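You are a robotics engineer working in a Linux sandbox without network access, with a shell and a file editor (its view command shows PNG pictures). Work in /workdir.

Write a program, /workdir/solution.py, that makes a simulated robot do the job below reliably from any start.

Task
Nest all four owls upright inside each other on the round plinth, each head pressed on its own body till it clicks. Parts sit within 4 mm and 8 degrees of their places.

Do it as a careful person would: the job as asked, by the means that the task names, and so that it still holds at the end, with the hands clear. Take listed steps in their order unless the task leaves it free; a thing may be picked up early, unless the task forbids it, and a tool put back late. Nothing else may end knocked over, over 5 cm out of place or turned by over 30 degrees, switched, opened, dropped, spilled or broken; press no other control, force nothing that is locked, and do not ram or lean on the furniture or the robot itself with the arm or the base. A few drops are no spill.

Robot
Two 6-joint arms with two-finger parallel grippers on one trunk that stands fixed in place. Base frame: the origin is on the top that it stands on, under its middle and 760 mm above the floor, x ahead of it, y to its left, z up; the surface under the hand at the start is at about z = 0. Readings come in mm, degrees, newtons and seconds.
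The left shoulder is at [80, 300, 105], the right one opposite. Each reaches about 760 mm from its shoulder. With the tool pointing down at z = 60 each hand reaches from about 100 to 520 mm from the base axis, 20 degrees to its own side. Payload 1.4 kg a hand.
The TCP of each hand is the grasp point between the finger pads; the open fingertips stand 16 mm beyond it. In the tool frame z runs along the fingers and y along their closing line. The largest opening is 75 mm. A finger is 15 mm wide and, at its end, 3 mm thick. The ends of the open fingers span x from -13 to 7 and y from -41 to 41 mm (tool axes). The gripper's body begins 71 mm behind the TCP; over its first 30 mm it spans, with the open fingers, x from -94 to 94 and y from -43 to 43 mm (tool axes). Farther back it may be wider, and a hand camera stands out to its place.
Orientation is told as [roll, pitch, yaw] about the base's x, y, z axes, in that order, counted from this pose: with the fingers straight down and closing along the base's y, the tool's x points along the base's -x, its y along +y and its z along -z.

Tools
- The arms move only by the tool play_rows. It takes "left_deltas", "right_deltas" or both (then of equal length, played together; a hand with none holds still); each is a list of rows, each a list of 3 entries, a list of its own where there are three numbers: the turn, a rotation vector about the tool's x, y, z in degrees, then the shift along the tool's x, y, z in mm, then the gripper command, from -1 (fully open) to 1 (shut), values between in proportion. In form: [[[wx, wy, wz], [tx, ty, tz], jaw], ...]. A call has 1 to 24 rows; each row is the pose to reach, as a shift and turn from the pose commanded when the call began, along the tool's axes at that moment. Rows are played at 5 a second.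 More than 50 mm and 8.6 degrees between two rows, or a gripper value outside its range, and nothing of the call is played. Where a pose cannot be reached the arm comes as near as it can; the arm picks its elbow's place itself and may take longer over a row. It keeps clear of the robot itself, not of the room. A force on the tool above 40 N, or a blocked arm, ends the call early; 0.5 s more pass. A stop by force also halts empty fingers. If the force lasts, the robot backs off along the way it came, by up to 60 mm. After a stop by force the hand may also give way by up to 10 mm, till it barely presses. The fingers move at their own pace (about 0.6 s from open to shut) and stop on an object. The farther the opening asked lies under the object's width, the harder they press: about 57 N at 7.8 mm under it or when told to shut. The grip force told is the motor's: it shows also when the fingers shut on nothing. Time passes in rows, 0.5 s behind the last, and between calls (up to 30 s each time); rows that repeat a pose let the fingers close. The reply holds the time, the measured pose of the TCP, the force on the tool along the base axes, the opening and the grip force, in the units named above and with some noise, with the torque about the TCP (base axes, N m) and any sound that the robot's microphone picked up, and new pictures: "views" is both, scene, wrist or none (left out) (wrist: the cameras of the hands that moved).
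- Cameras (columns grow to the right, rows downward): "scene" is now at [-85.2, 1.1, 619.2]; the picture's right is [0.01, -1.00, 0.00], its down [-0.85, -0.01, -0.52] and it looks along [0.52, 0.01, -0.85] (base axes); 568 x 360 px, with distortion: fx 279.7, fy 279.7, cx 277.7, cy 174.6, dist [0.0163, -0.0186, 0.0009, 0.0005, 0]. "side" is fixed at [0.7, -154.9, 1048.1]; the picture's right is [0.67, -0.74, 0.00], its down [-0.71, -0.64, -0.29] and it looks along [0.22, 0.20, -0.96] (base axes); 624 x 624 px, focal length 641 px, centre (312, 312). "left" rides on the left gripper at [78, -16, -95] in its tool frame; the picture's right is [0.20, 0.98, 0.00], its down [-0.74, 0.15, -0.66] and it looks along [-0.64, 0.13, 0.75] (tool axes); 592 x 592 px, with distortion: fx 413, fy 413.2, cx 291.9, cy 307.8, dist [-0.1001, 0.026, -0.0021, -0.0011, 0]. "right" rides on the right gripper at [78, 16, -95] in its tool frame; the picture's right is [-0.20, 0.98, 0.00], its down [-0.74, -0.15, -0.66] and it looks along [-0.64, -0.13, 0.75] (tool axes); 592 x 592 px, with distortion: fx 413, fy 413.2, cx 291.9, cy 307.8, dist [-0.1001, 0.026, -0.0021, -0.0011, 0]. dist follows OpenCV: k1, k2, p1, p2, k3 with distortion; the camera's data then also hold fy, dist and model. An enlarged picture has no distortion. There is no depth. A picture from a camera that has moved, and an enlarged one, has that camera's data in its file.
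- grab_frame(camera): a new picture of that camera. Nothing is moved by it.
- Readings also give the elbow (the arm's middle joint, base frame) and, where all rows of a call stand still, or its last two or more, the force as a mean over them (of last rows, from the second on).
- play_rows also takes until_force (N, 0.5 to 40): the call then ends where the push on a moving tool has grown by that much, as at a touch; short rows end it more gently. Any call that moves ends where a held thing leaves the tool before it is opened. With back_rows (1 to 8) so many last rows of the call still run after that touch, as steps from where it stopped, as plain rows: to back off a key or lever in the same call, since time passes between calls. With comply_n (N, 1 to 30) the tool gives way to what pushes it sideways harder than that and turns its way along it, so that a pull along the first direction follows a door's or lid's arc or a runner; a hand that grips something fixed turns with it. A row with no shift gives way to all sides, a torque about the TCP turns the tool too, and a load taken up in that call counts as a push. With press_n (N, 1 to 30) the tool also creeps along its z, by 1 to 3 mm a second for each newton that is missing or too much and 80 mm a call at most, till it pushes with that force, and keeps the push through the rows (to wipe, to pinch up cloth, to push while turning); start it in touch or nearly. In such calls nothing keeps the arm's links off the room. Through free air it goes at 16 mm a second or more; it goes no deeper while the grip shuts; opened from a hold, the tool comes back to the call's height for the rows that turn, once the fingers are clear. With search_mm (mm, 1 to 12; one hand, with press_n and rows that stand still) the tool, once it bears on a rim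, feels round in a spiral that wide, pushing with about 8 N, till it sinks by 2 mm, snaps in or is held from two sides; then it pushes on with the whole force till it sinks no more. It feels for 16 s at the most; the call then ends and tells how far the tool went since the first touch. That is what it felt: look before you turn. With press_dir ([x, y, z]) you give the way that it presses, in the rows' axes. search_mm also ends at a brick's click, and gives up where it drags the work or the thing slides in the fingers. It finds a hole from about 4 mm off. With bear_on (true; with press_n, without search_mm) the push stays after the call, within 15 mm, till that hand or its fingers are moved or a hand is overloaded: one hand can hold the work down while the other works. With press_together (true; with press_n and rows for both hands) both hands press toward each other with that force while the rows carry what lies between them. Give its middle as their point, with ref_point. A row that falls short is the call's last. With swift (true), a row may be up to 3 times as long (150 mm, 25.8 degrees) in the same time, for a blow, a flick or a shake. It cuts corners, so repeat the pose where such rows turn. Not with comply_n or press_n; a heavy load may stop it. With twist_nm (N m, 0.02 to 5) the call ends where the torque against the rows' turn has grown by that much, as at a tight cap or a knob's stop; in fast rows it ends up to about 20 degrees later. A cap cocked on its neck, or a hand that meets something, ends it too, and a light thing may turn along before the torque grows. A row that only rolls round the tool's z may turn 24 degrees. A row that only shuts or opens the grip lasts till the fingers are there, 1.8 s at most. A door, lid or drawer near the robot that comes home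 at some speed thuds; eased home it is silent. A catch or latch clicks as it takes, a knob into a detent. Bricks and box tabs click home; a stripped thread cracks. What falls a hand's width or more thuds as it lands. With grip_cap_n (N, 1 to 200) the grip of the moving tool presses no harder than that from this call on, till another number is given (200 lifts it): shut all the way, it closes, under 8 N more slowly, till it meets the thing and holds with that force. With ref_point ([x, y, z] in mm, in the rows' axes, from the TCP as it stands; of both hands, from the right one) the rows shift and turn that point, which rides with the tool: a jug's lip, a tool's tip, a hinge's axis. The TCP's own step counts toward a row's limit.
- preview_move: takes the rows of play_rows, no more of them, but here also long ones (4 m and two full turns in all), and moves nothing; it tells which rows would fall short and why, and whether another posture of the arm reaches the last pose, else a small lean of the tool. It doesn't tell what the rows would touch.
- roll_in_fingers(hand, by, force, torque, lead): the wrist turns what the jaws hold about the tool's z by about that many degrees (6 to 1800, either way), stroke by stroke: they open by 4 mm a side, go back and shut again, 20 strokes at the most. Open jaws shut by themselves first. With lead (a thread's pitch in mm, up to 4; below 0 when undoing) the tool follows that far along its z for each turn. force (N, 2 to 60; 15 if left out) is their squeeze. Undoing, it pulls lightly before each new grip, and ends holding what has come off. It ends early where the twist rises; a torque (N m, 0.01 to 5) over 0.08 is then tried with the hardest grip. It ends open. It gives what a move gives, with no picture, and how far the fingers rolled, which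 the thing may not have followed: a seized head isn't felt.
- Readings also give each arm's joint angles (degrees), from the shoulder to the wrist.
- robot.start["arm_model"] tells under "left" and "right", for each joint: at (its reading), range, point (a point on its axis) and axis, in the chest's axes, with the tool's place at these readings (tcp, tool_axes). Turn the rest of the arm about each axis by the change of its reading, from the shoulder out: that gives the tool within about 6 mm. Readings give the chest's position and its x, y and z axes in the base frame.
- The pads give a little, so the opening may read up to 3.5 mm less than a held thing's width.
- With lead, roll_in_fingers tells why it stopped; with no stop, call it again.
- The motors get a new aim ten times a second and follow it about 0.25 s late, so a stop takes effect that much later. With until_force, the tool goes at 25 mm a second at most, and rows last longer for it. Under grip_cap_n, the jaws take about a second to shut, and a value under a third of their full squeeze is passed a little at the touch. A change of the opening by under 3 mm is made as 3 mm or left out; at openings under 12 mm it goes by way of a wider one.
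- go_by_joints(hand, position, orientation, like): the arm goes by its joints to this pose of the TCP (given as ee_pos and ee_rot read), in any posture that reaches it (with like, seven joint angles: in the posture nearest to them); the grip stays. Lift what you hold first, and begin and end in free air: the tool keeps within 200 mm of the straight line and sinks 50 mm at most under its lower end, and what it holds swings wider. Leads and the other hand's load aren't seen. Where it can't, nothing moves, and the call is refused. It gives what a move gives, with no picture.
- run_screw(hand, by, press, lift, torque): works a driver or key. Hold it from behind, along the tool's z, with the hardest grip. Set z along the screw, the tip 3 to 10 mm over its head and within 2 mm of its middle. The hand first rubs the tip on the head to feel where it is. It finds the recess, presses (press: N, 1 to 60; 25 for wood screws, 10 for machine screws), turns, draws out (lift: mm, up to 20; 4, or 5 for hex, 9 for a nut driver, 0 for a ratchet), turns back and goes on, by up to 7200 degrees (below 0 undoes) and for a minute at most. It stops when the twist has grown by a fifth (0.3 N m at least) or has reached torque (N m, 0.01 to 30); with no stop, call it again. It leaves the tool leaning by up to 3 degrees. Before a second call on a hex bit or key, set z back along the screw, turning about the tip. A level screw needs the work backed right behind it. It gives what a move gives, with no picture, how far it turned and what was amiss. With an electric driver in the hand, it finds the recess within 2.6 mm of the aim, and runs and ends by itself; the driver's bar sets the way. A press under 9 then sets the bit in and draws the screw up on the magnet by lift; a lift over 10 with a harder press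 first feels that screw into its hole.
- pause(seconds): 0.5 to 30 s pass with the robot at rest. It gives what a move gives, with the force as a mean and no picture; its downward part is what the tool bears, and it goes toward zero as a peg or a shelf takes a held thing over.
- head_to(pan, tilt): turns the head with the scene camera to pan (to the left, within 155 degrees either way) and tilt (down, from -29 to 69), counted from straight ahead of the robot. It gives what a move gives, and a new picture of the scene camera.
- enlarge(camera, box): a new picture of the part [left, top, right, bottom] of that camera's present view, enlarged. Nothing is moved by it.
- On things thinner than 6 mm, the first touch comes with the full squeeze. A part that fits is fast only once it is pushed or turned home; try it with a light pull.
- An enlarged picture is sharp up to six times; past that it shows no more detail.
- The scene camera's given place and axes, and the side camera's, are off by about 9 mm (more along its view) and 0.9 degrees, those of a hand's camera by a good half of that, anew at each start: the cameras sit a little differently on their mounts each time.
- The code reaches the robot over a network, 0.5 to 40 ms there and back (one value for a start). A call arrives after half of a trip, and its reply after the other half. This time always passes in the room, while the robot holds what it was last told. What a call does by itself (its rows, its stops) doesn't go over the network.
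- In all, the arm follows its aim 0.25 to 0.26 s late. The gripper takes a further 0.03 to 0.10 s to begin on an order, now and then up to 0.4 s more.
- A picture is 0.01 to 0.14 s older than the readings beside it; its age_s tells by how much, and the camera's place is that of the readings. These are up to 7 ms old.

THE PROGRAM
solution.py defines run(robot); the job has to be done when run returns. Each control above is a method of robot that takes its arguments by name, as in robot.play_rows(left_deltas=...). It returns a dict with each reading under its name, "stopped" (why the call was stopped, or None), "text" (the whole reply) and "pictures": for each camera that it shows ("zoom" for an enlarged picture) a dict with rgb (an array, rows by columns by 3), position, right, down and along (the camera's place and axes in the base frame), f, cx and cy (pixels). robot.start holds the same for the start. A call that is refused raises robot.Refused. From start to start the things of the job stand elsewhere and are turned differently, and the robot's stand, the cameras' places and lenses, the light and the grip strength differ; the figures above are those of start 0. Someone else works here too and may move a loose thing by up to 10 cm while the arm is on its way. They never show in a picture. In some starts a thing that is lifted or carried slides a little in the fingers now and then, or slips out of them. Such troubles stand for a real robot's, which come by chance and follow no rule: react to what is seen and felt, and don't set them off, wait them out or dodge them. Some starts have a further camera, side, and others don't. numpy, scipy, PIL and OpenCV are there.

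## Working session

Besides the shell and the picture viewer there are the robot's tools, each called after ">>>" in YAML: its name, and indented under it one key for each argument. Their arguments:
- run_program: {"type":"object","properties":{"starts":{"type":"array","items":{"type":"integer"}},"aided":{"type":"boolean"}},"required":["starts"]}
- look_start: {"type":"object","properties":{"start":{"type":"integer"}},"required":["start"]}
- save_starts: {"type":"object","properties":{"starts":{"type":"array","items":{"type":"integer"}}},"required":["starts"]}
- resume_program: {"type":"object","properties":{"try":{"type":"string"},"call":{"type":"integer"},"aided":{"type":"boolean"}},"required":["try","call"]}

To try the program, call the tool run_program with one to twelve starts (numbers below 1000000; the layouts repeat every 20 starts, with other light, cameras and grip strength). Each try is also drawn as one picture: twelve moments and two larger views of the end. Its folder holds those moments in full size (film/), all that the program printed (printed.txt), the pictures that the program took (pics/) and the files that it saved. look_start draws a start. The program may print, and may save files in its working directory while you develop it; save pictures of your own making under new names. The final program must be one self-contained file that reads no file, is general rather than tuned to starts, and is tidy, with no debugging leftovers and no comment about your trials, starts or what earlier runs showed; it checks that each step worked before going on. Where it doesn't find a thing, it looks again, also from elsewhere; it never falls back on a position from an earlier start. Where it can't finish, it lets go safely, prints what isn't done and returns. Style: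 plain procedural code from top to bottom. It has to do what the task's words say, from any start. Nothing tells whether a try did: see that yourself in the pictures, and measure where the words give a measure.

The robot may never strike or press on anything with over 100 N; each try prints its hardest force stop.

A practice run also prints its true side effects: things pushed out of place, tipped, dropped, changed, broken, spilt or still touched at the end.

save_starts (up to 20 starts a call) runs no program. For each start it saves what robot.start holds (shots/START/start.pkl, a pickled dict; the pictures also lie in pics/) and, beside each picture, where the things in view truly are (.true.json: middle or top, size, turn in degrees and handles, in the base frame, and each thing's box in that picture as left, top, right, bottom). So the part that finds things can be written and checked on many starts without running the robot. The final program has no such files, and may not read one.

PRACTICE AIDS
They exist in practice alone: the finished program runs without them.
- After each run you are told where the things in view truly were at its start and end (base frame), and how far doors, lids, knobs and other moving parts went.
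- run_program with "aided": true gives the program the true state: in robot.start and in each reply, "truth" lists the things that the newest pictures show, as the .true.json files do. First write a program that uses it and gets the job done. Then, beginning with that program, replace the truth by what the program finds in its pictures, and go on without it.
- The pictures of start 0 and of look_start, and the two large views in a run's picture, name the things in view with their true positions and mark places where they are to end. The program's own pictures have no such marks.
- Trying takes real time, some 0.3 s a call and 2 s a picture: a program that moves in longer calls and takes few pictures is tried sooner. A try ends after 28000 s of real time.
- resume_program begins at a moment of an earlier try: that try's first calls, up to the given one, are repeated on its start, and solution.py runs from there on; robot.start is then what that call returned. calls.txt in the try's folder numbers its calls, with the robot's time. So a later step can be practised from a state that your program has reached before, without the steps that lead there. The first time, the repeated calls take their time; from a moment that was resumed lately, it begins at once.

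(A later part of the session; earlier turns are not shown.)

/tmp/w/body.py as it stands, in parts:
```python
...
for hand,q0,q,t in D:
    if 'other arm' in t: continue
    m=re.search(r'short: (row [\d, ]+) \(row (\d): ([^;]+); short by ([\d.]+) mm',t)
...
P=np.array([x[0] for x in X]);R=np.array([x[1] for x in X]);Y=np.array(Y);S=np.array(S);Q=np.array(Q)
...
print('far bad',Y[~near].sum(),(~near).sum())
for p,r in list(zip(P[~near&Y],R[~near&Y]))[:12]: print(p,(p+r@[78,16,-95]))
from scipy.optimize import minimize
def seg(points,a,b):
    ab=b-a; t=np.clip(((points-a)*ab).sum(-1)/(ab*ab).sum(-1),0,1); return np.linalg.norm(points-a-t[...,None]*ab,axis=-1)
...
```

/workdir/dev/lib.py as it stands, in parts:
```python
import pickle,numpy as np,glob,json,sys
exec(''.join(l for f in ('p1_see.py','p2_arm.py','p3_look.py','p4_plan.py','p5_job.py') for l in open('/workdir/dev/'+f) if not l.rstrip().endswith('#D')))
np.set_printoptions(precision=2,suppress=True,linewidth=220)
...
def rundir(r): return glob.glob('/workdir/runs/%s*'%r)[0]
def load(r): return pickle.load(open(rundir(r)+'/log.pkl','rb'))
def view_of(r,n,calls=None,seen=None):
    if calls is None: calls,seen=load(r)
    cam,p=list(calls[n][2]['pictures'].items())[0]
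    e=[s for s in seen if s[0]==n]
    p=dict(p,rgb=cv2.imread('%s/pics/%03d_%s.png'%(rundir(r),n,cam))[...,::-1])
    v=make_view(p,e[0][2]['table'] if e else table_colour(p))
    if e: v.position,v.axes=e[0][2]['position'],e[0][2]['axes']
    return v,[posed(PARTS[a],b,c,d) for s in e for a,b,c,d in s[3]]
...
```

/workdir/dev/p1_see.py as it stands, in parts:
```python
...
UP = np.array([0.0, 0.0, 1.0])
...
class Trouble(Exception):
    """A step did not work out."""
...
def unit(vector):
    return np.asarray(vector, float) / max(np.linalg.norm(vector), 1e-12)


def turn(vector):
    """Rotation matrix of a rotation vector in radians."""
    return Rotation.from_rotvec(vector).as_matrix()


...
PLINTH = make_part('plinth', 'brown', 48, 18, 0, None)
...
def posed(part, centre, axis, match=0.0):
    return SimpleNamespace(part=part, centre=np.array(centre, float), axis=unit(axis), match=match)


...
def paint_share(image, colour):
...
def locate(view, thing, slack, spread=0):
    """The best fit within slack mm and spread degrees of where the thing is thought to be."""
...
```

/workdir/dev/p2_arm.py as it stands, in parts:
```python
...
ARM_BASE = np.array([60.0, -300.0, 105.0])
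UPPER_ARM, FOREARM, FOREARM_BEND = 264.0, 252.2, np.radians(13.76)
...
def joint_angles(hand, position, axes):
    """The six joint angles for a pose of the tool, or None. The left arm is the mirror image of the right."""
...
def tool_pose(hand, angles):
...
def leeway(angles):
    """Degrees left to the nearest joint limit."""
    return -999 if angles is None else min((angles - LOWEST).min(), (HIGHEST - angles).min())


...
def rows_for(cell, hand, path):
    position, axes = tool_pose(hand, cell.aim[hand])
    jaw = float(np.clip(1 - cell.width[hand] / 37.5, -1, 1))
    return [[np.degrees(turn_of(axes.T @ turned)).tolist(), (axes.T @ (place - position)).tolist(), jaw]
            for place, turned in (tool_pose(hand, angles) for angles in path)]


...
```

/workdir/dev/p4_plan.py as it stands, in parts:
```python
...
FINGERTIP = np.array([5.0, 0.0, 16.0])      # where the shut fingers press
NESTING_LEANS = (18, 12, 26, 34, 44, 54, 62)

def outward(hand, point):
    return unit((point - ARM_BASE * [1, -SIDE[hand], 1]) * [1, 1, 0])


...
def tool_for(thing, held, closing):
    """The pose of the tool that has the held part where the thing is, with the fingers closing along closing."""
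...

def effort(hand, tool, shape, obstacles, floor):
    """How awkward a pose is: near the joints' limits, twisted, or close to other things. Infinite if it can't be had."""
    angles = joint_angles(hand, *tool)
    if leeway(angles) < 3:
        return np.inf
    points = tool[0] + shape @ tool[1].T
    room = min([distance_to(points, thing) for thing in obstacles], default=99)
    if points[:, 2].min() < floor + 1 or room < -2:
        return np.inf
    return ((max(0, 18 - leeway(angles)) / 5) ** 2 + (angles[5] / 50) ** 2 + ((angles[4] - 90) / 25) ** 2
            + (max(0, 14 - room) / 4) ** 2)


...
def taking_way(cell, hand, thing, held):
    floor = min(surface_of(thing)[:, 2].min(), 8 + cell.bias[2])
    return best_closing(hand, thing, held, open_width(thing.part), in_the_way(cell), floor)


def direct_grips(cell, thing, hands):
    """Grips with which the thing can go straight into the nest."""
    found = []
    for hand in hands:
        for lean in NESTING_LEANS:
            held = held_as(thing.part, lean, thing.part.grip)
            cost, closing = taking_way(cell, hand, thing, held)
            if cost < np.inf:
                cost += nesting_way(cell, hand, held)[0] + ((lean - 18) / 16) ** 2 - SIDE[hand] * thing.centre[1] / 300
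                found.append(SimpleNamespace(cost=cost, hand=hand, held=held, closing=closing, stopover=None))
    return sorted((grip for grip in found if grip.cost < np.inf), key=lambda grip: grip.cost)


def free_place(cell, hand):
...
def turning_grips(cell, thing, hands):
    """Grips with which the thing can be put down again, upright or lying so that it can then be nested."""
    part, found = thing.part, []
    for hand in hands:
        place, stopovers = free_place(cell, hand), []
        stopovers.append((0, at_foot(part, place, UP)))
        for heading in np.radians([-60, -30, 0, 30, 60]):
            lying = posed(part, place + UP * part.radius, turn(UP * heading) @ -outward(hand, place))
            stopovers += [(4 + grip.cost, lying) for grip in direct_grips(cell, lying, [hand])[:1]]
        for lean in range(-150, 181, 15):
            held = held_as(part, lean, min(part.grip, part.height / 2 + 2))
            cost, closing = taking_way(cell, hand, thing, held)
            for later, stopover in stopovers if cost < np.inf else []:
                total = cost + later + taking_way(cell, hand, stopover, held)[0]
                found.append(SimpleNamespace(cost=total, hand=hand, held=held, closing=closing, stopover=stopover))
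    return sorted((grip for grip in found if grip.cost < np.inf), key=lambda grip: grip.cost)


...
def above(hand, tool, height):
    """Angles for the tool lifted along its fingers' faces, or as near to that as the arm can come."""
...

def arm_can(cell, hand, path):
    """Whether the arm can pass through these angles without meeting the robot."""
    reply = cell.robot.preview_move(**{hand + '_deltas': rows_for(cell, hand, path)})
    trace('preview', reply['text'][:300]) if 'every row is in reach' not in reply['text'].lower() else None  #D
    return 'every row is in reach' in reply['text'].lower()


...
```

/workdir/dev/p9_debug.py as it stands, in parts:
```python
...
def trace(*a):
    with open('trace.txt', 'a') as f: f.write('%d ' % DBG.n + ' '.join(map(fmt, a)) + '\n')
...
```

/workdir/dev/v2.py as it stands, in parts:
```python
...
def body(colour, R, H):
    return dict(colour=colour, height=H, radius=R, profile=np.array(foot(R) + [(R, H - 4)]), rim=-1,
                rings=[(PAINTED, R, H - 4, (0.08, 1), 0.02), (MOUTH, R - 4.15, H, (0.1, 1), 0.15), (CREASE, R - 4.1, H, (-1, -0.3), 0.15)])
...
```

```bash
cd /workdir/dev && cat > /tmp/w/body2.py <<'E'
exec(open('/tmp/w/body.py').read().split("def feats")[0])
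K=4
def feats(v):
    f=[]
    for k in range(K):
        pt=P+R@v[4*k:4*k+3]; rad=v[4*k+3]; w=v[4*K:]
        f+= [seg(pt,np.array([60,-300,-50.]),np.array([60,-300,w[0]]))-rad-w[1], seg(pt,sh,el)-rad-w[2], seg(pt,np.array([w[3],0,-50.]),np.array([w[3],0,600.]))-rad-w[4]]
    return np.array(f)
def loss(v):
    F=feats(v); d=-3*np.logaddexp.reduce(-F/3,axis=0); return np.mean(np.logaddexp(0,np.where(Y,d,-d)/4))+2e-6*np.sum((v-v0)**2)
best=None
for seed in range(4):
    rng=np.random.default_rng(seed)
    v0=np.array([78,16,-95,35, 0,0,-90,60, -60,0,-90,40, 0,0,-10,25, 105,50,45,0,45.]); 
    r=minimize(loss,v0+rng.normal(0,15*(seed>0),len(v0)),method='L-BFGS-B',options=dict(eps=0.01,maxiter=300)); print(r.x.round(),r.fun)
    F=feats(r.x);d=F.min(0)
    print('err',np.mean((d<0)!=Y),'worst bad',np.sort(d[Y])[-10:],'worst ok',np.sort(d[~Y])[:10])
    print({(k//3,k%3):v for k,v in collections.Counter(F.argmin(0)[Y].tolist()).items()})
E
python /tmp/w/body2.py | tail -16
```

```text
[116.35 -20.12  30.72] [ 13.44 -77.28  69.56]
[ 92.7  59.3 119.6] [116.06 -60.39 141.83]
[93.34 52.99 62.65] [ 53.92 -59.72  95.93]
[101.69  -3.55  88.35] [ 130.52 -123.13  103.62]
[  75.   17. -118.   17.  -12.   14.  -74.   41.  -46.  -12.  -76.   63.  -30.   -0.  -12.   56.  103.   42.   52.  -23.   62.] 0.21537486885551146
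err 0.07032457496136012 worst bad [14.56 16.22 16.73 25.58 30.33 30.34 31.98 36.79 37.06 44.48] worst ok [-32.35 -17.87 -14.22 -14.2  -12.35 -11.32  -8.64  -8.05  -7.41  -7.34]
{(3, 1): 18, (0, 1): 232, (3, 2): 10, (2, 1): 45, (1, 1): 31, (0, 0): 10, (2, 2): 31, (0, 2): 5, (1, 2): 4}
[  75.   17. -119.   16.  -11.   14.  -75.   40.  -46.  -12.  -75.   63.  -30.    0.  -10.   55.  106.   43.   53.  -21.   60.] 0.21537488464078114
err 0.07264296754250386 worst bad [14.55 16.74 16.86 25.75 29.75 30.38 31.89 36.69 36.96 45.18] worst ok [-30.93 -17.94 -14.85 -13.78 -12.17 -11.33  -9.15  -8.21  -7.72  -7.38]
{(3, 1): 12, (0, 1): 231, (3, 2): 9, (2, 1): 49, (1, 1): 34, (0, 0): 10, (2, 2): 32, (0, 2): 5, (1, 2): 4}
[  75.   17. -119.   16.  -11.   14.  -74.   40.  -46.  -13.  -73.   64.  -30.    1.   -6.   53.  105.   42.   52.  -19.   59.] 0.2153741567945768
err 0.07187017001545595 worst bad [14.52 17.03 17.13 24.55 29.1  30.49 31.42 36.64 36.93 45.47] worst ok [-29.76 -17.8  -15.54 -13.25 -12.05 -11.03  -9.73  -8.23  -8.06  -7.38]
{(3, 1): 11, (0, 1): 231, (3, 2): 9, (2, 1): 49, (1, 1): 35, (0, 0): 10, (2, 2): 32, (0, 2): 4, (1, 2): 5}
[  74.   18. -118.   20.  -43.  -12.  -85.   63.  -36.    8.  -42.   62.   -4.  -23.  -16.   31.  105.   42.   49.  -31.   64.] 0.21984959257152917
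err 0.07264296754250386 worst bad [16.   18.53 18.94 19.71 27.97 31.68 35.84 37.02 37.1  37.3 ] worst ok [-34.89 -18.11 -18.04 -15.33 -10.5   -9.74  -8.87  -8.67  -7.87  -7.67]
{(3, 1): 16, (0, 1): 236, (2, 2): 28, (1, 1): 47, (2, 1): 19, (0, 0): 18, (0, 2): 6, (1, 2): 16}
```

```bash
cd /workdir/dev && cat > /tmp/w/body3.py <<'E'
exec(open('/tmp/w/body.py').read().split("def feats")[0].replace("for p,r in list","for p,r in [] and list"))
cam=P+R@np.array([75,17,-118.]); mid=P+R@np.array([-30,0,-70.])
d1=seg(cam,sh-UP*0,el)-69
d2=np.minimum(seg(mid,sh,el),seg(mid,ARM_BASE,ARM_BASE-UP*150))-100
d3=np.minimum(seg(cam,UP*-50,UP*600)-70,seg(mid,UP*-50,UP*600)-105)
d=np.min([d1,d2,d3],0)
T=[t for h,a,b,t in D if 'other arm' not in t]; H=[h for h,a,b,t in D if 'other arm' not in t]
print(np.mean((d<0)!=Y))
for i in np.argsort(-np.where(Y,d,-99))[:28]: print(H[i][0],P[i].round(),Q[i].round(),np.array([d1[i],d2[i],d3[i]]).round(),S[i],T[i][28:42])
print()
for i in np.argsort(np.where(~Y,d,99))[:10]: print(H[i][0],P[i].round(),Q[i].round(),np.array([d1[i],d2[i],d3[i]]).round())
for m in (0,5,10,15,20,30): print(m,'bad among passed',Y[d>m].mean().round(3),'ok rejected',(d[~Y]<=m).mean().round(3))
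E
python /tmp/w/body3.py | tail -48
```

```text
Counter({'every row is in reach': 905, ('row 2', "the arm would meet the robot's body"): 330, ('row 1, 2', "the arm would meet the robot's body"): 56, ('row 1', 'the arm would meet the other arm'): 4, ('row 1', "the arm would meet the robot's body"): 3, ('row 1, 2', 'the arm would meet the other arm'): 2})
far bad 16 144
0.0865533230293663
r [ 113. -128.   32.] [115. -23. 155.  43. 147.  58.] [47. 46. 48.] 87.0  row 2 (row 2:
r [ 111. -148.   28.] [ 72. -24. 145.  54.  77. -68.] [58. 45. 68.] 3.0  row 2 (row 2:
r [ 104. -166.   21.] [ 92.   0. 135.  65.  93. -63.] [79. 53. 44.] 10.0  row 2 (row 2:
r [  65. -155.   18.] [ 75.  11. 128.  66.  86.  27.] [61. 79. 40.] nan  row 1, 2 (row
r [  64. -155.   41.] [ 71. -23. 143.  57.  84.  33.] [43. 40. 66.] 108.0  row 2 (row 2:
r [ 54. -87.  34.] [ 77. -45. 162.  23.  83.  49.] [63. 61. 38.] 110.0  row 2 (row 2:
l [  85. -169.   69.] [ 66. -22. 135.  69.  90.  46.] [72. 38. 89.] 10.0 row 2 (row 2: 
r [ 203. -106.   16.] [ 66. -31. 163.   5. 107.  -4.] [ 37.  95. 104.] 6.0  row 2 (row 2:
r [162. -94.  47.] [ 76. -37. 155.  21. 112.  20.] [36. 86. 74.] 11.0  row 2 (row 2:
r [ 83. -66.  17.] [ 71. -38. 167.   3.  64. -25.] [45. 82. 31.] nan  row 1, 2 (row
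r [ 146. -369.   99.] [-42. -26. 130.  82. 101.  64.] [ 87.  30. 289.] 3.0  row 2 (row 2:
r [  68. -117.   42.] [ 70. -48. 157.  45.  86.  85.] [104.  29.  66.] nan  row 1, 2 (row
r [107. -88.  31.] [100. -26. 153.  35. 105. -80.] [101.  71.  22.] nan  row 1, 2 (row
r [ 116. -221.   65.] [ 58.   4. 129.  80.  97.  21.] [ 22.  37. 122.] 18.0  row 2 (row 2:
r [  46. -107.   83.] [ 73. -19. 132.  57.  69.  12.] [42. 89. 22.] nan  row 1, 2 (row
r [ 123. -367.   54.] [-65.  19. 127.  81.  83.  13.] [ 22.  39. 354.] 21.0  row 2 (row 2:
r [  56. -106.   34.] [ 71.  -8. 137.  48.  66.  -1.] [21. 92. 23.] nan  row 1, 2 (row
r [ 137. -246.  119.] [ 45. -38. 130.  82.  86. -38.] [ 21.  24. 159.] 4.0  row 2 (row 2:
r [  74. -188.   35.] [102. -16. 142.  67. 116.  61.] [46. 21. 66.] 21.0  row 2 (row 2:
l [  69. -205.   27.] [ 83.  -7. 140.  68. 101.  51.] [56. 21. 78.] 50.0 row 2 (row 2: 
r [ 138. -359.   41.] [-43.  -3. 135.  78. 101.  77.] [ 99.  21. 325.] 73.0  row 2 (row 2:
r [  76. -130.   31.] [107. -11. 139.  56. 101. -54.] [66. 62. 20.] nan  row 1, 2 (row
r [ 144. -338.   76.] [-16. -10. 132.  82.  83. -53.] [ 41.  20. 283.] nan  row 1, 2 (row
l [ 130. -144.   40.] [ 44. -54. 160.  44.  81.  65.] [71. 20. 91.] 10.0 row 2 (row 2: 
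r [  51. -175.   71.] [104. -13. 131.  73.  89. -30.] [17. 45. 39.] nan  row 1, 2 (row
r [ 208. -419.   16.] [-16. -51. 168.  24. 106. -40.] [ 17.  42. 321.] 32.0  row 2 (row 2:
r [ 56. -72.  92.] [ 90. -47. 150.  29.  94.  21.] [30. 84. 17.] nan  row 1, 2 (row
r [  54. -208.   53.] [ 91. -15. 138.  71.  95.  27.] [19. 16. 70.] nan  row 1, 2 (row

r [99. -6. 85.] [ 94.  -3. 119.  43. 112.   3.] [ 99. 180. -30.]
r [ 84. -75.  86.] [ 81.  10. 105.  82.  99.  67.] [162. 126. -26.]
l [121.  73. 127.] [ 81.  -2. 112.  32.  97.  29.] [187. 238. -23.]
r [122.  26. 124.] [ 80.   0. 105.  53. 100.  36.] [166. 206. -14.]
r [141. 105.  28.] [ 72.  10. 127.   2.  84.  43.] [223. 259. -12.]
r [126.  85.  34.] [ 68.   6. 135.  -5.  72.  48.] [196. 237. -11.]
l [96. 65. 48.] [ 89.   9. 114.  34.  90. -45.] [174. 231. -11.]
l [105.  36.  68.] [ 90.   6. 113.  40. 111.  16.] [146. 213. -10.]
r [ 159. -324.   88.] [  5. -15. 131.  79.  99. -10.] [ -8.  29. 256.]
r [ 146. -270.  127.] [ 34. -52. 133.  79.  93. -19.] [ -8.  20. 188.]
0 bad among passed 0.082 ok rejected 0.037
5 bad among passed 0.061 ok rejected 0.081
10 bad among passed 0.05 ok rejected 0.124
15 bad among passed 0.039 ok rejected 0.176
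20 bad among passed 0.032 ok rejected 0.23
30 bad among passed 0.016 ok rejected 0.34
```

```bash
cd /workdir && python - <<'E'
import json,glob,pickle
for s in range(20):
    T={}
    for f in glob.glob('shots/%d/pics/*.true.json'%s):
        d=json.load(open(f))
        d=d if isinstance(d,list) else d.get('things',d)
        for t in d: T[t['name']]=t
    st=pickle.load(open('shots/%d/start.pkl'%s,'rb'))
    print(s,'side' if 'side' in st['pictures'] else '    ',' '.join('%s(%d,%d%s)'%(''.join(w[0] for w in n.split() if w!='owl').upper() if n!='baby owl' else 'baby',T[n]['centre'][0],T[n]['centre'][1],(' t%d'%T[n]['tilt']) if T[n].get('tilt',0)>3 else '') if n in T else n+'?' for n in ['owl plinth','large owl body','medium owl body','small owl body','baby owl','small owl head','medium owl head','large owl head']), [round(v) for v in st['right_ee_pos']])
E
```

```text
0 side owl plinth? LB(348,-235) MB(228,-101) SB(326,-101) baby(280,-195) SH(202,154) MH(282,110 t12) LH(257,287 t16) [399, -297, 126]
1 side owl plinth? LB(385,-252 t22) MB(299,-147) SB(240,-259) baby(240,-321) SH(235,150) MH(189,86 t15) LH(236,245) [397, -296, 120]
2 side owl plinth? LB(288,-382) MB(222,-306) SB(324,-242) baby(209,-359) SH(169,142) MH(205,18) LH(155,238 t10) [397, -296, 121]
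3 side owl plinth? LB(318,-263) MB(221,-150) SB(325,-187) baby(130,-215 t93) SH(201,176) MH(187,87) LH(187,240) [397, -296, 120]
4 side owl plinth? LB(204,-392 t15) MB(209,-221) SB(304,-274) baby(203,-291) SH(187,109) MH(213,37) LH(142,207 t12) [394, -296, 126]
5 side owl plinth? LB(329,-316) MB(238,-216) SB(356,-213) baby(249,-312) SH(227,173) MH(249,100) LH(250,267) [400, -296, 127]
6 side owl plinth? LB(380,-316) MB(246,-203) SB(308,-126 t21) baby(264,-319) SH(231,159) MH(250,49 t16) LH(276,255 t13) [398, -295, 120]
7 side owl plinth? LB(343,-313) MB(272,-171) SB(367,-126 t22) baby(235,-316) SH(261,153) MH(190,78 t16) LH(206,232) [398, -296, 131]
8 side owl plinth? LB(333,-385 t21) MB(155,-230 t50) SB(278,-257) baby(207,-377) SH(167,118) MH(187,37) LH(211,192) [397, -295, 120]
9 side owl plinth? LB(318,-315) MB(301,-150) SB(330,-234) baby(410,-222 t93) SH(214,192) MH(245,44 t14) LH(261,286 t11) [396, -296, 122]
10 side owl plinth? LB(337,-407 t21) MB(181,-318) SB(311,-241 t80) baby(196,-405) SH(164,21) MH(183,-34) LH(192,131) [192, -627, 119]
11 side owl plinth? LB(271,-248) MB(211,-128 t19) SB(340,-140) baby(278,-159) SH(188,232 t17) MH(264,101 t15) LH(258,300) [397, -296, 120]
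12 side P(250,-140) LB(226,-429) MB(189,-302) SB(279,-304) baby(208,-205 t93) SH(153,49) MH(192,-46) LH(218,168 t12) [398, -296, 119]
13 side owl plinth? LB(378,-225) MB(332,-322) SB(257,-318) baby(254,-249) SH(212,135) MH(257,57 t16) LH(215,211) [397, -296, 120]
14 side owl plinth? LB(316,-177) MB(160,-213 t18) SB(183,-143) baby(229,-168) SH(144,158 t27) MH(227,67 t17) LH(196,254) [397, -296, 121]
15 side owl plinth? LB(341,-219) MB(240,-198) SB(329,-57) baby(372,-136) SH(224,277) MH(254,196) LH(189,386 t9) [397, -296, 120]
16 side P(300,160) LB(257,-140) MB(274,33) SB(408,-88 t80) baby(261,-41) SH(218,359) MH(223,287) LH(212,440) [396, -296, 120]
17 side owl plinth? LB(311,-239 t23) MB(196,-28 t21) SB(295,-46) baby(240,-172) SH(144,252 t25) MH(187,187) LH(235,356 t12) [398, -296, 120]
18 side owl plinth? LB(346,-281) MB(232,-231 t22) SB(373,-176) baby(267,-336) SH(251,175) MH(272,85 t16) LH(283,246 t15) [396, -296, 124]
19 side owl plinth? LB(313,-350) MB(202,-225) SB(269,-288) baby(263,-236) SH(192,81) MH(176,20) LH(234,172 t13) [397, -296, 120]
```

```bash
cd /workdir/dev && python - <<'E'
import re
def sub(f,a,b,n=1):
    s=open(f).read(); assert s.count(a)>=1,(f,a); open(f,'w').write(s.replace(a,b) if n==0 else s.replace(a,b,n))
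sub('p4_plan.py','''def effort(hand, tool''','''def own_room(angles):
    """Roughly how far the hand and its camera stay from the trunk and from their own arm's foot and upper arm."""
    position, axes = tool_pose('right', angles)
    heading, bend = turn(UP * np.radians(angles[0])), np.radians(angles[1])
    shares = np.linspace(0, 1, 12)[:, None]
    upper_arm = ARM_BASE + ([20, 0, 0] + shares * UPPER_ARM * [np.sin(bend), 0, np.cos(bend)]) @ heading.T
    robot = np.vstack([upper_arm, ARM_BASE - shares * 100 * UP, shares * 300 * UP])
    return min(np.linalg.norm(robot - position - axes @ middle, axis=1).min() - radius
               for middle, radius in (([75, 17, -118], 69), ([-30, 0, -70], 98)))


def effort(hand, tool''')
sub('p4_plan.py','''    if points[:, 2].min() < floor + 1 or room < -2:
        return np.inf
    return ((max(0, 18 - leeway(angles)) / 5) ** 2 + (angles[5] / 50) ** 2 + ((angles[4] - 90) / 25) ** 2
            + (max(0, 14 - room) / 4) ** 2)''','''    if points[:, 2].min() < floor + 1 or room < -2 or own_room(angles) < -8:
        return np.inf
    return ((max(0, 18 - leeway(angles)) / 5) ** 2 + (angles[5] / 50) ** 2 + ((angles[4] - 90) / 25) ** 2
            + (max(0, 14 - room) / 4) ** 2 + (max(0, 28 - own_room(angles)) / 8) ** 2)''')
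s=open('p4_plan.py').read()
s=s[:s.index('def arm_can')]+'''def arm_can(cell, grip, thing):
    """Whether the arm can come down into this grip, and a little beyond, without meeting the robot."""
    hand, (position, axes) = grip.hand, tool_for(thing, grip.held, grip.closing)
    nearer = joint_angles(hand, position - 6 * outward(hand, position), axes)
    if min(leeway(joint_angles(hand, position, axes)), leeway(nearer)) < 2:
        return False
    path = [above(hand, (position, axes), height) for height in (85, 40, 0)] + [nearer]
    reply = cell.robot.preview_move(**{hand + '_deltas': rows_for(cell, hand, path)})
    trace('preview', reply['text'][:120]) if 'every row is in reach' not in reply['text'].lower() else None  #D
    return 'every row is in reach' in reply['text'].lower()


def choose_grip(cell, thing, hands):
    """The least awkward grip that the arm can take: a direct one if that is easy, else of any kind."""
    direct = direct_grips(cell, thing, hands)
    grip = next((grip for grip in direct if grip.cost < 22 and arm_can(cell, grip, thing)), None)
    if grip is None:
        others = [grip for grip in direct if grip.cost >= 22] + turning_grips(cell, thing, hands)
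        grip = next((grip for grip in sorted(others, key=lambda grip: grip.cost) if arm_can(cell, grip, thing)), None)
    if grip is None:
        raise Trouble('no grip reaches the ' + thing.part.name)
    trace('grip', grip.hand, 'cost %.1f' % grip.cost, 'lean %.0f' % np.degrees(np.arctan2(-grip.held.axis[0], -grip.held.axis[2])), 'q', joint_angles(grip.hand, *tool_for(thing, grip.held, grip.closing)).round(), 'stopover', grip.stopover and (grip.stopover.centre, grip.stopover.axis))  #D
    return grip
'''
open('p4_plan.py','w').write(s)
sub('p4_plan.py','''            for later, stopover in stopovers if cost < np.inf else []:
                total = cost + later + taking_way(cell, hand, stopover, held)[0]
                found.append(SimpleNamespace(cost=total, hand=hand, held=held, closing=closing, stopover=stopover))
    return sorted((grip for grip in found if grip.cost < np.inf), key=lambda grip: grip.cost)''','''            if cost < np.inf:
                later, stopover = min(((later + taking_way(cell, hand, stopover, held)[0], stopover)
                                       for later, stopover in stopovers), key=lambda pair: pair[0])
                found.append(SimpleNamespace(cost=cost + later + 8, hand=hand, held=held, closing=closing,
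                                             stopover=stopover))
    return [grip for grip in found if grip.cost < np.inf]''')
sub('p4_plan.py',"NESTING_LEANS = (18, 12, 26, 34, 44, 54, 62)","NESTING_LEANS = (4, 12, 18, 26, 34, 44, 54, 62)")
E
cat > /tmp/w/plinth.py <<'E'
import sys; sys.path.insert(0,'/workdir/dev')
from lib import *
import time
calls,seen=load('014_start1')
for n in (31,73,114):
    v,th=view_of('014_start1',n,calls,seen)
    base=posed(PLINTH,[328,-31,9],UP)
    for d in (-30,-15,0,15):
        g=posed(PLINTH,base.centre+d*unit(base.centre-v.position),UP)
        s=locate(v,g,38); print(n,d,s.centre,s.axis,round(s.match,2))
E
python /tmp/w/plinth.py
```

```text
31 -30 [358.88 -57.23  44.15] [-0.24 -0.03  0.97] 0.26
31 -15 [319.43  -1.68  32.95] [-0.07 -0.18  0.98] 0.28
31 0 [330.49   9.31  40.83] [ 0.07 -0.35  0.94] 0.26
31 15 [368.31 -51.61  19.93] [-0.1   0.1   0.99] 0.32[ WARN:0@0.797] global loadsave.cpp:275 findDecoder imread_('/workdir/runs/014_start1/pics/073_zoom.png'): can't open/read file: check file path/integrity
Traceback (most recent call last):
  File "/tmp/w/plinth.py", line 6, in <module>
    v,th=view_of('014_start1',n,calls,seen)
         ~~~~~~~^^^^^^^^^^^^^^^^^^^^^^^^^^^
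  File "/workdir/dev/lib.py", line 11, in view_of
    p=dict(p,rgb=cv2.imread('%s/pics/%03d_%s.png'%(rundir(r),n,cam))[...,::-1])
                 ~~~~~~~~~~~~~~~~~~~~~~~~~~~~~~~~~~~~~~~~~~~~~~~~~~~^^^^^^^^^^
TypeError: 'NoneType' object is not subscriptable
```

```bash
cd /workdir/runs && ls 014_start1/pics | tr '\n' ' '; echo; ls 014_start0/pics | wc -l; ls 014_start0/pics | tr '\n' ' ' | cut -c1-900; du -sh . ; df -h /workdir | tail -1; cd ../dev; cat > /tmp/w/plinth.py <<'E'
import sys; sys.path.insert(0,'/workdir/dev')
from lib import *
calls,seen=load('014_start1')
v,th=view_of('014_start1',31,calls,seen)
print(v.table, v.position)
sh=paint_share(v.image,'brown')
print('plinth',v.image[60:140,260:320].mean((0,1)),'table',v.image[60:140,100:160].mean((0,1)),v.image[200:240,430:470].mean((0,1)))
cv2.imwrite('/tmp/w/m.png',np.hstack([v.rgb[...,::-1],np.dstack([sh*255]*3)]))
E
python /tmp/w/plinth.py
```

```text
000_left.json 000_left.png 000_right.json 000_right.png 000_scene.json 000_scene.png 000_side.json 000_side.png 008_scene.json 008_scene.png 009_zoom.json 009_zoom.png 010_zoom.json 010_zoom.png 011_zoom.json 011_zoom.png 012_zoom.json 012_zoom.png 016_zoom.json 016_zoom.png 019_zoom.json 019_zoom.png 021_zoom.json 021_zoom.png 027_zoom.json 027_zoom.png 031_zoom.json 031_zoom.png 035_zoom.json 035_zoom.png 055_scene.json 055_scene.png 056_zoom.json 056_zoom.png 057_zoom.json 057_zoom.png 058_zoom.json 058_zoom.png 059_zoom.json 059_zoom.png 063_zoom.json 063_zoom.png 066_zoom.json 066_zoom.png 068_zoom.json 068_zoom.png 074_zoom.json 074_zoom.png 080_zoom.json 080_zoom.png 083_zoom.json 083_zoom.png 103_scene.json 103_scene.png 104_zoom.json 104_zoom.png 105_zoom.json 105_zoom.png 106_zoom.json 106_zoom.png 107_zoom.json 107_zoom.png 111_zoom.json 111_zoom.png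 114_zoom.json 114_zoom.png 116_zoom.json 116_zoom.png 122_zoom.json 122_zoom.png 126_zoom.json 126_zoom.png 130_zoom.json 130_zoom.png 
258
000_left.json 000_left.png 000_right.json 000_right.png 000_scene.json 000_scene.png 000_side.json 000_side.png 008_scene.json 008_scene.png 009_zoom.json 009_zoom.png 010_zoom.json 010_zoom.png 011_zoom.json 011_zoom.png 012_zoom.json 012_zoom.png 016_zoom.json 016_zoom.png 018_zoom.json 018_zoom.png 022_zoom.json 022_zoom.png 027_zoom.json 027_zoom.png 031_zoom.json 031_zoom.png 033_zoom.json 033_zoom.png 045_zoom.json 045_zoom.png 051_zoom.json 051_zoom.png 053_zoom.json 053_zoom.png 059_zoom.json 059_zoom.png 064_scene.json 064_scene.png 065_zoom.json 065_zoom.png 066_zoom.json 066_zoom.png 067_zoom.json 067_zoom.png 068_zoom.json 068_zoom.png 069_zoom.json 069_zoom.png 073_zoom.json 073_zoom.png 075_zoom.json 075_zoom.png 079_zoom.json 079_zoom.png 084_zoom.json 084_zoom.png 087_zoom.json 087_zoom.png 090_zoom.json 090_zoom.png 093_zoom.json 093_zoom.png 105_zoom.json 105_zoom.png 1
742M	.
/dev/vda        252G  2.8G   79G   4% /
(np.float32(0.22507763), np.float32(0.325737)) [ 227.91 -111.19  208.53]
plinth [ 4.51  0.33 -0.06] table [4.91 0.01 0.01] [ 4.6   0.24 -0.02][ WARN:0@0.316] global loadsave.cpp:1063 imwrite_ Unsupported depth image for selected encoder is fallbacked to CV_8U.
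```

View /tmp/w/m.png

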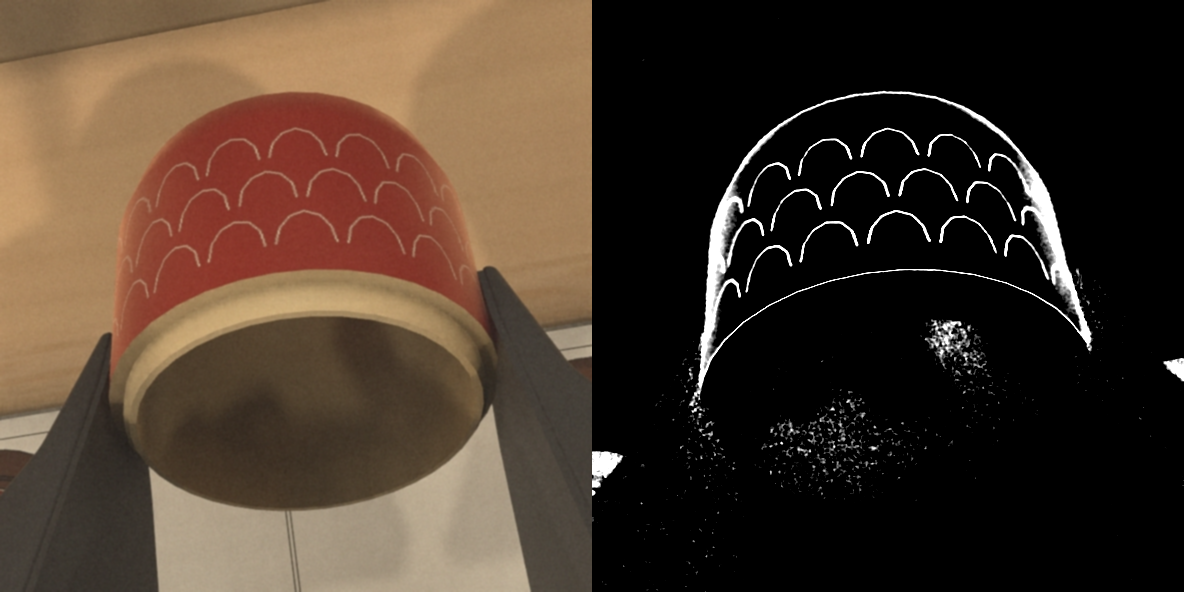

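```bash
cd /workdir/dev && python - <<'E'
s=open('lib.py').read()
s=s.replace("""    p=dict(p,rgb=cv2.imread('%s/pics/%03d_%s.png'%(rundir(r),n,cam))[...,::-1])""","""    files=sorted((f for f in glob.glob(rundir(r)+'/pics/*.png') if '/000_' not in f),key=lambda f:int(f.split('/')[-1].split('_')[0]))
    k=sum(1 for c in calls[1:n] if not isinstance(c[2],str) and c[2]['pictures'])
    p=dict(p,rgb=cv2.imread(files[k])[...,::-1])""")
open('lib.py','w').write(s)
E
cat > /tmp/w/plinth.py <<'E'
import sys; sys.path.insert(0,'/workdir/dev')
from lib import *
calls,seen=load('014_start1')
for n in (31,73,114):
    v,th=view_of('014_start1',n,calls,seen)
    base=posed(PLINTH,[328,-31,9],UP)
    for d in (-30,-15,0,15):
        g=posed(PLINTH,base.centre+d*unit(base.centre-v.position),UP)
        s=locate(v,g,38); print(n,d,s.centre,s.axis,round(s.match,2))
sh=paint_share(v.image,'brown')
cv2.imwrite('/tmp/w/m.png',np.hstack([v.rgb[...,::-1],np.dstack([sh*255]*3)]).astype(np.uint8))
E
python /tmp/w/plinth.py
```

```text
31 -30 [299.32 -34.28   9.45] [-0.   -0.02  1.  ] 0.84
31 -15 [299.32 -34.28   9.45] [-0.   -0.02  1.  ] 0.84
31 0 [302.31 -25.95  -8.55] [ 0.04 -0.11  0.99] 0.4
31 15 [305.33 -16.84 -28.15] [ 0.09 -0.2   0.97] 0.36
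73 -30 [299.52 -34.49   9.56] [ 0.   -0.02  1.  ] 0.84
73 -15 [299.52 -34.49   9.56] [ 0.   -0.02  1.  ] 0.84
73 0 [302.2  -26.52  -7.76] [ 0.11 -0.01  0.99] 0.39
73 15 [305.05 -17.63 -25.96] [ 0.09 -0.18  0.98] 0.35
114 -30 [299.82 -34.14  10.01] [ 0.   -0.03  1.  ] 0.88
114 -15 [301.55 -33.09  10.06] [0.12 0.05 0.99] 0.41
114 0 [310.64 -26.95   2.18] [0.14 0.02 0.99] 0.32
114 15 [317.94 -21.73 -12.68] [ 0.07 -0.02  1.  ] 0.3
```

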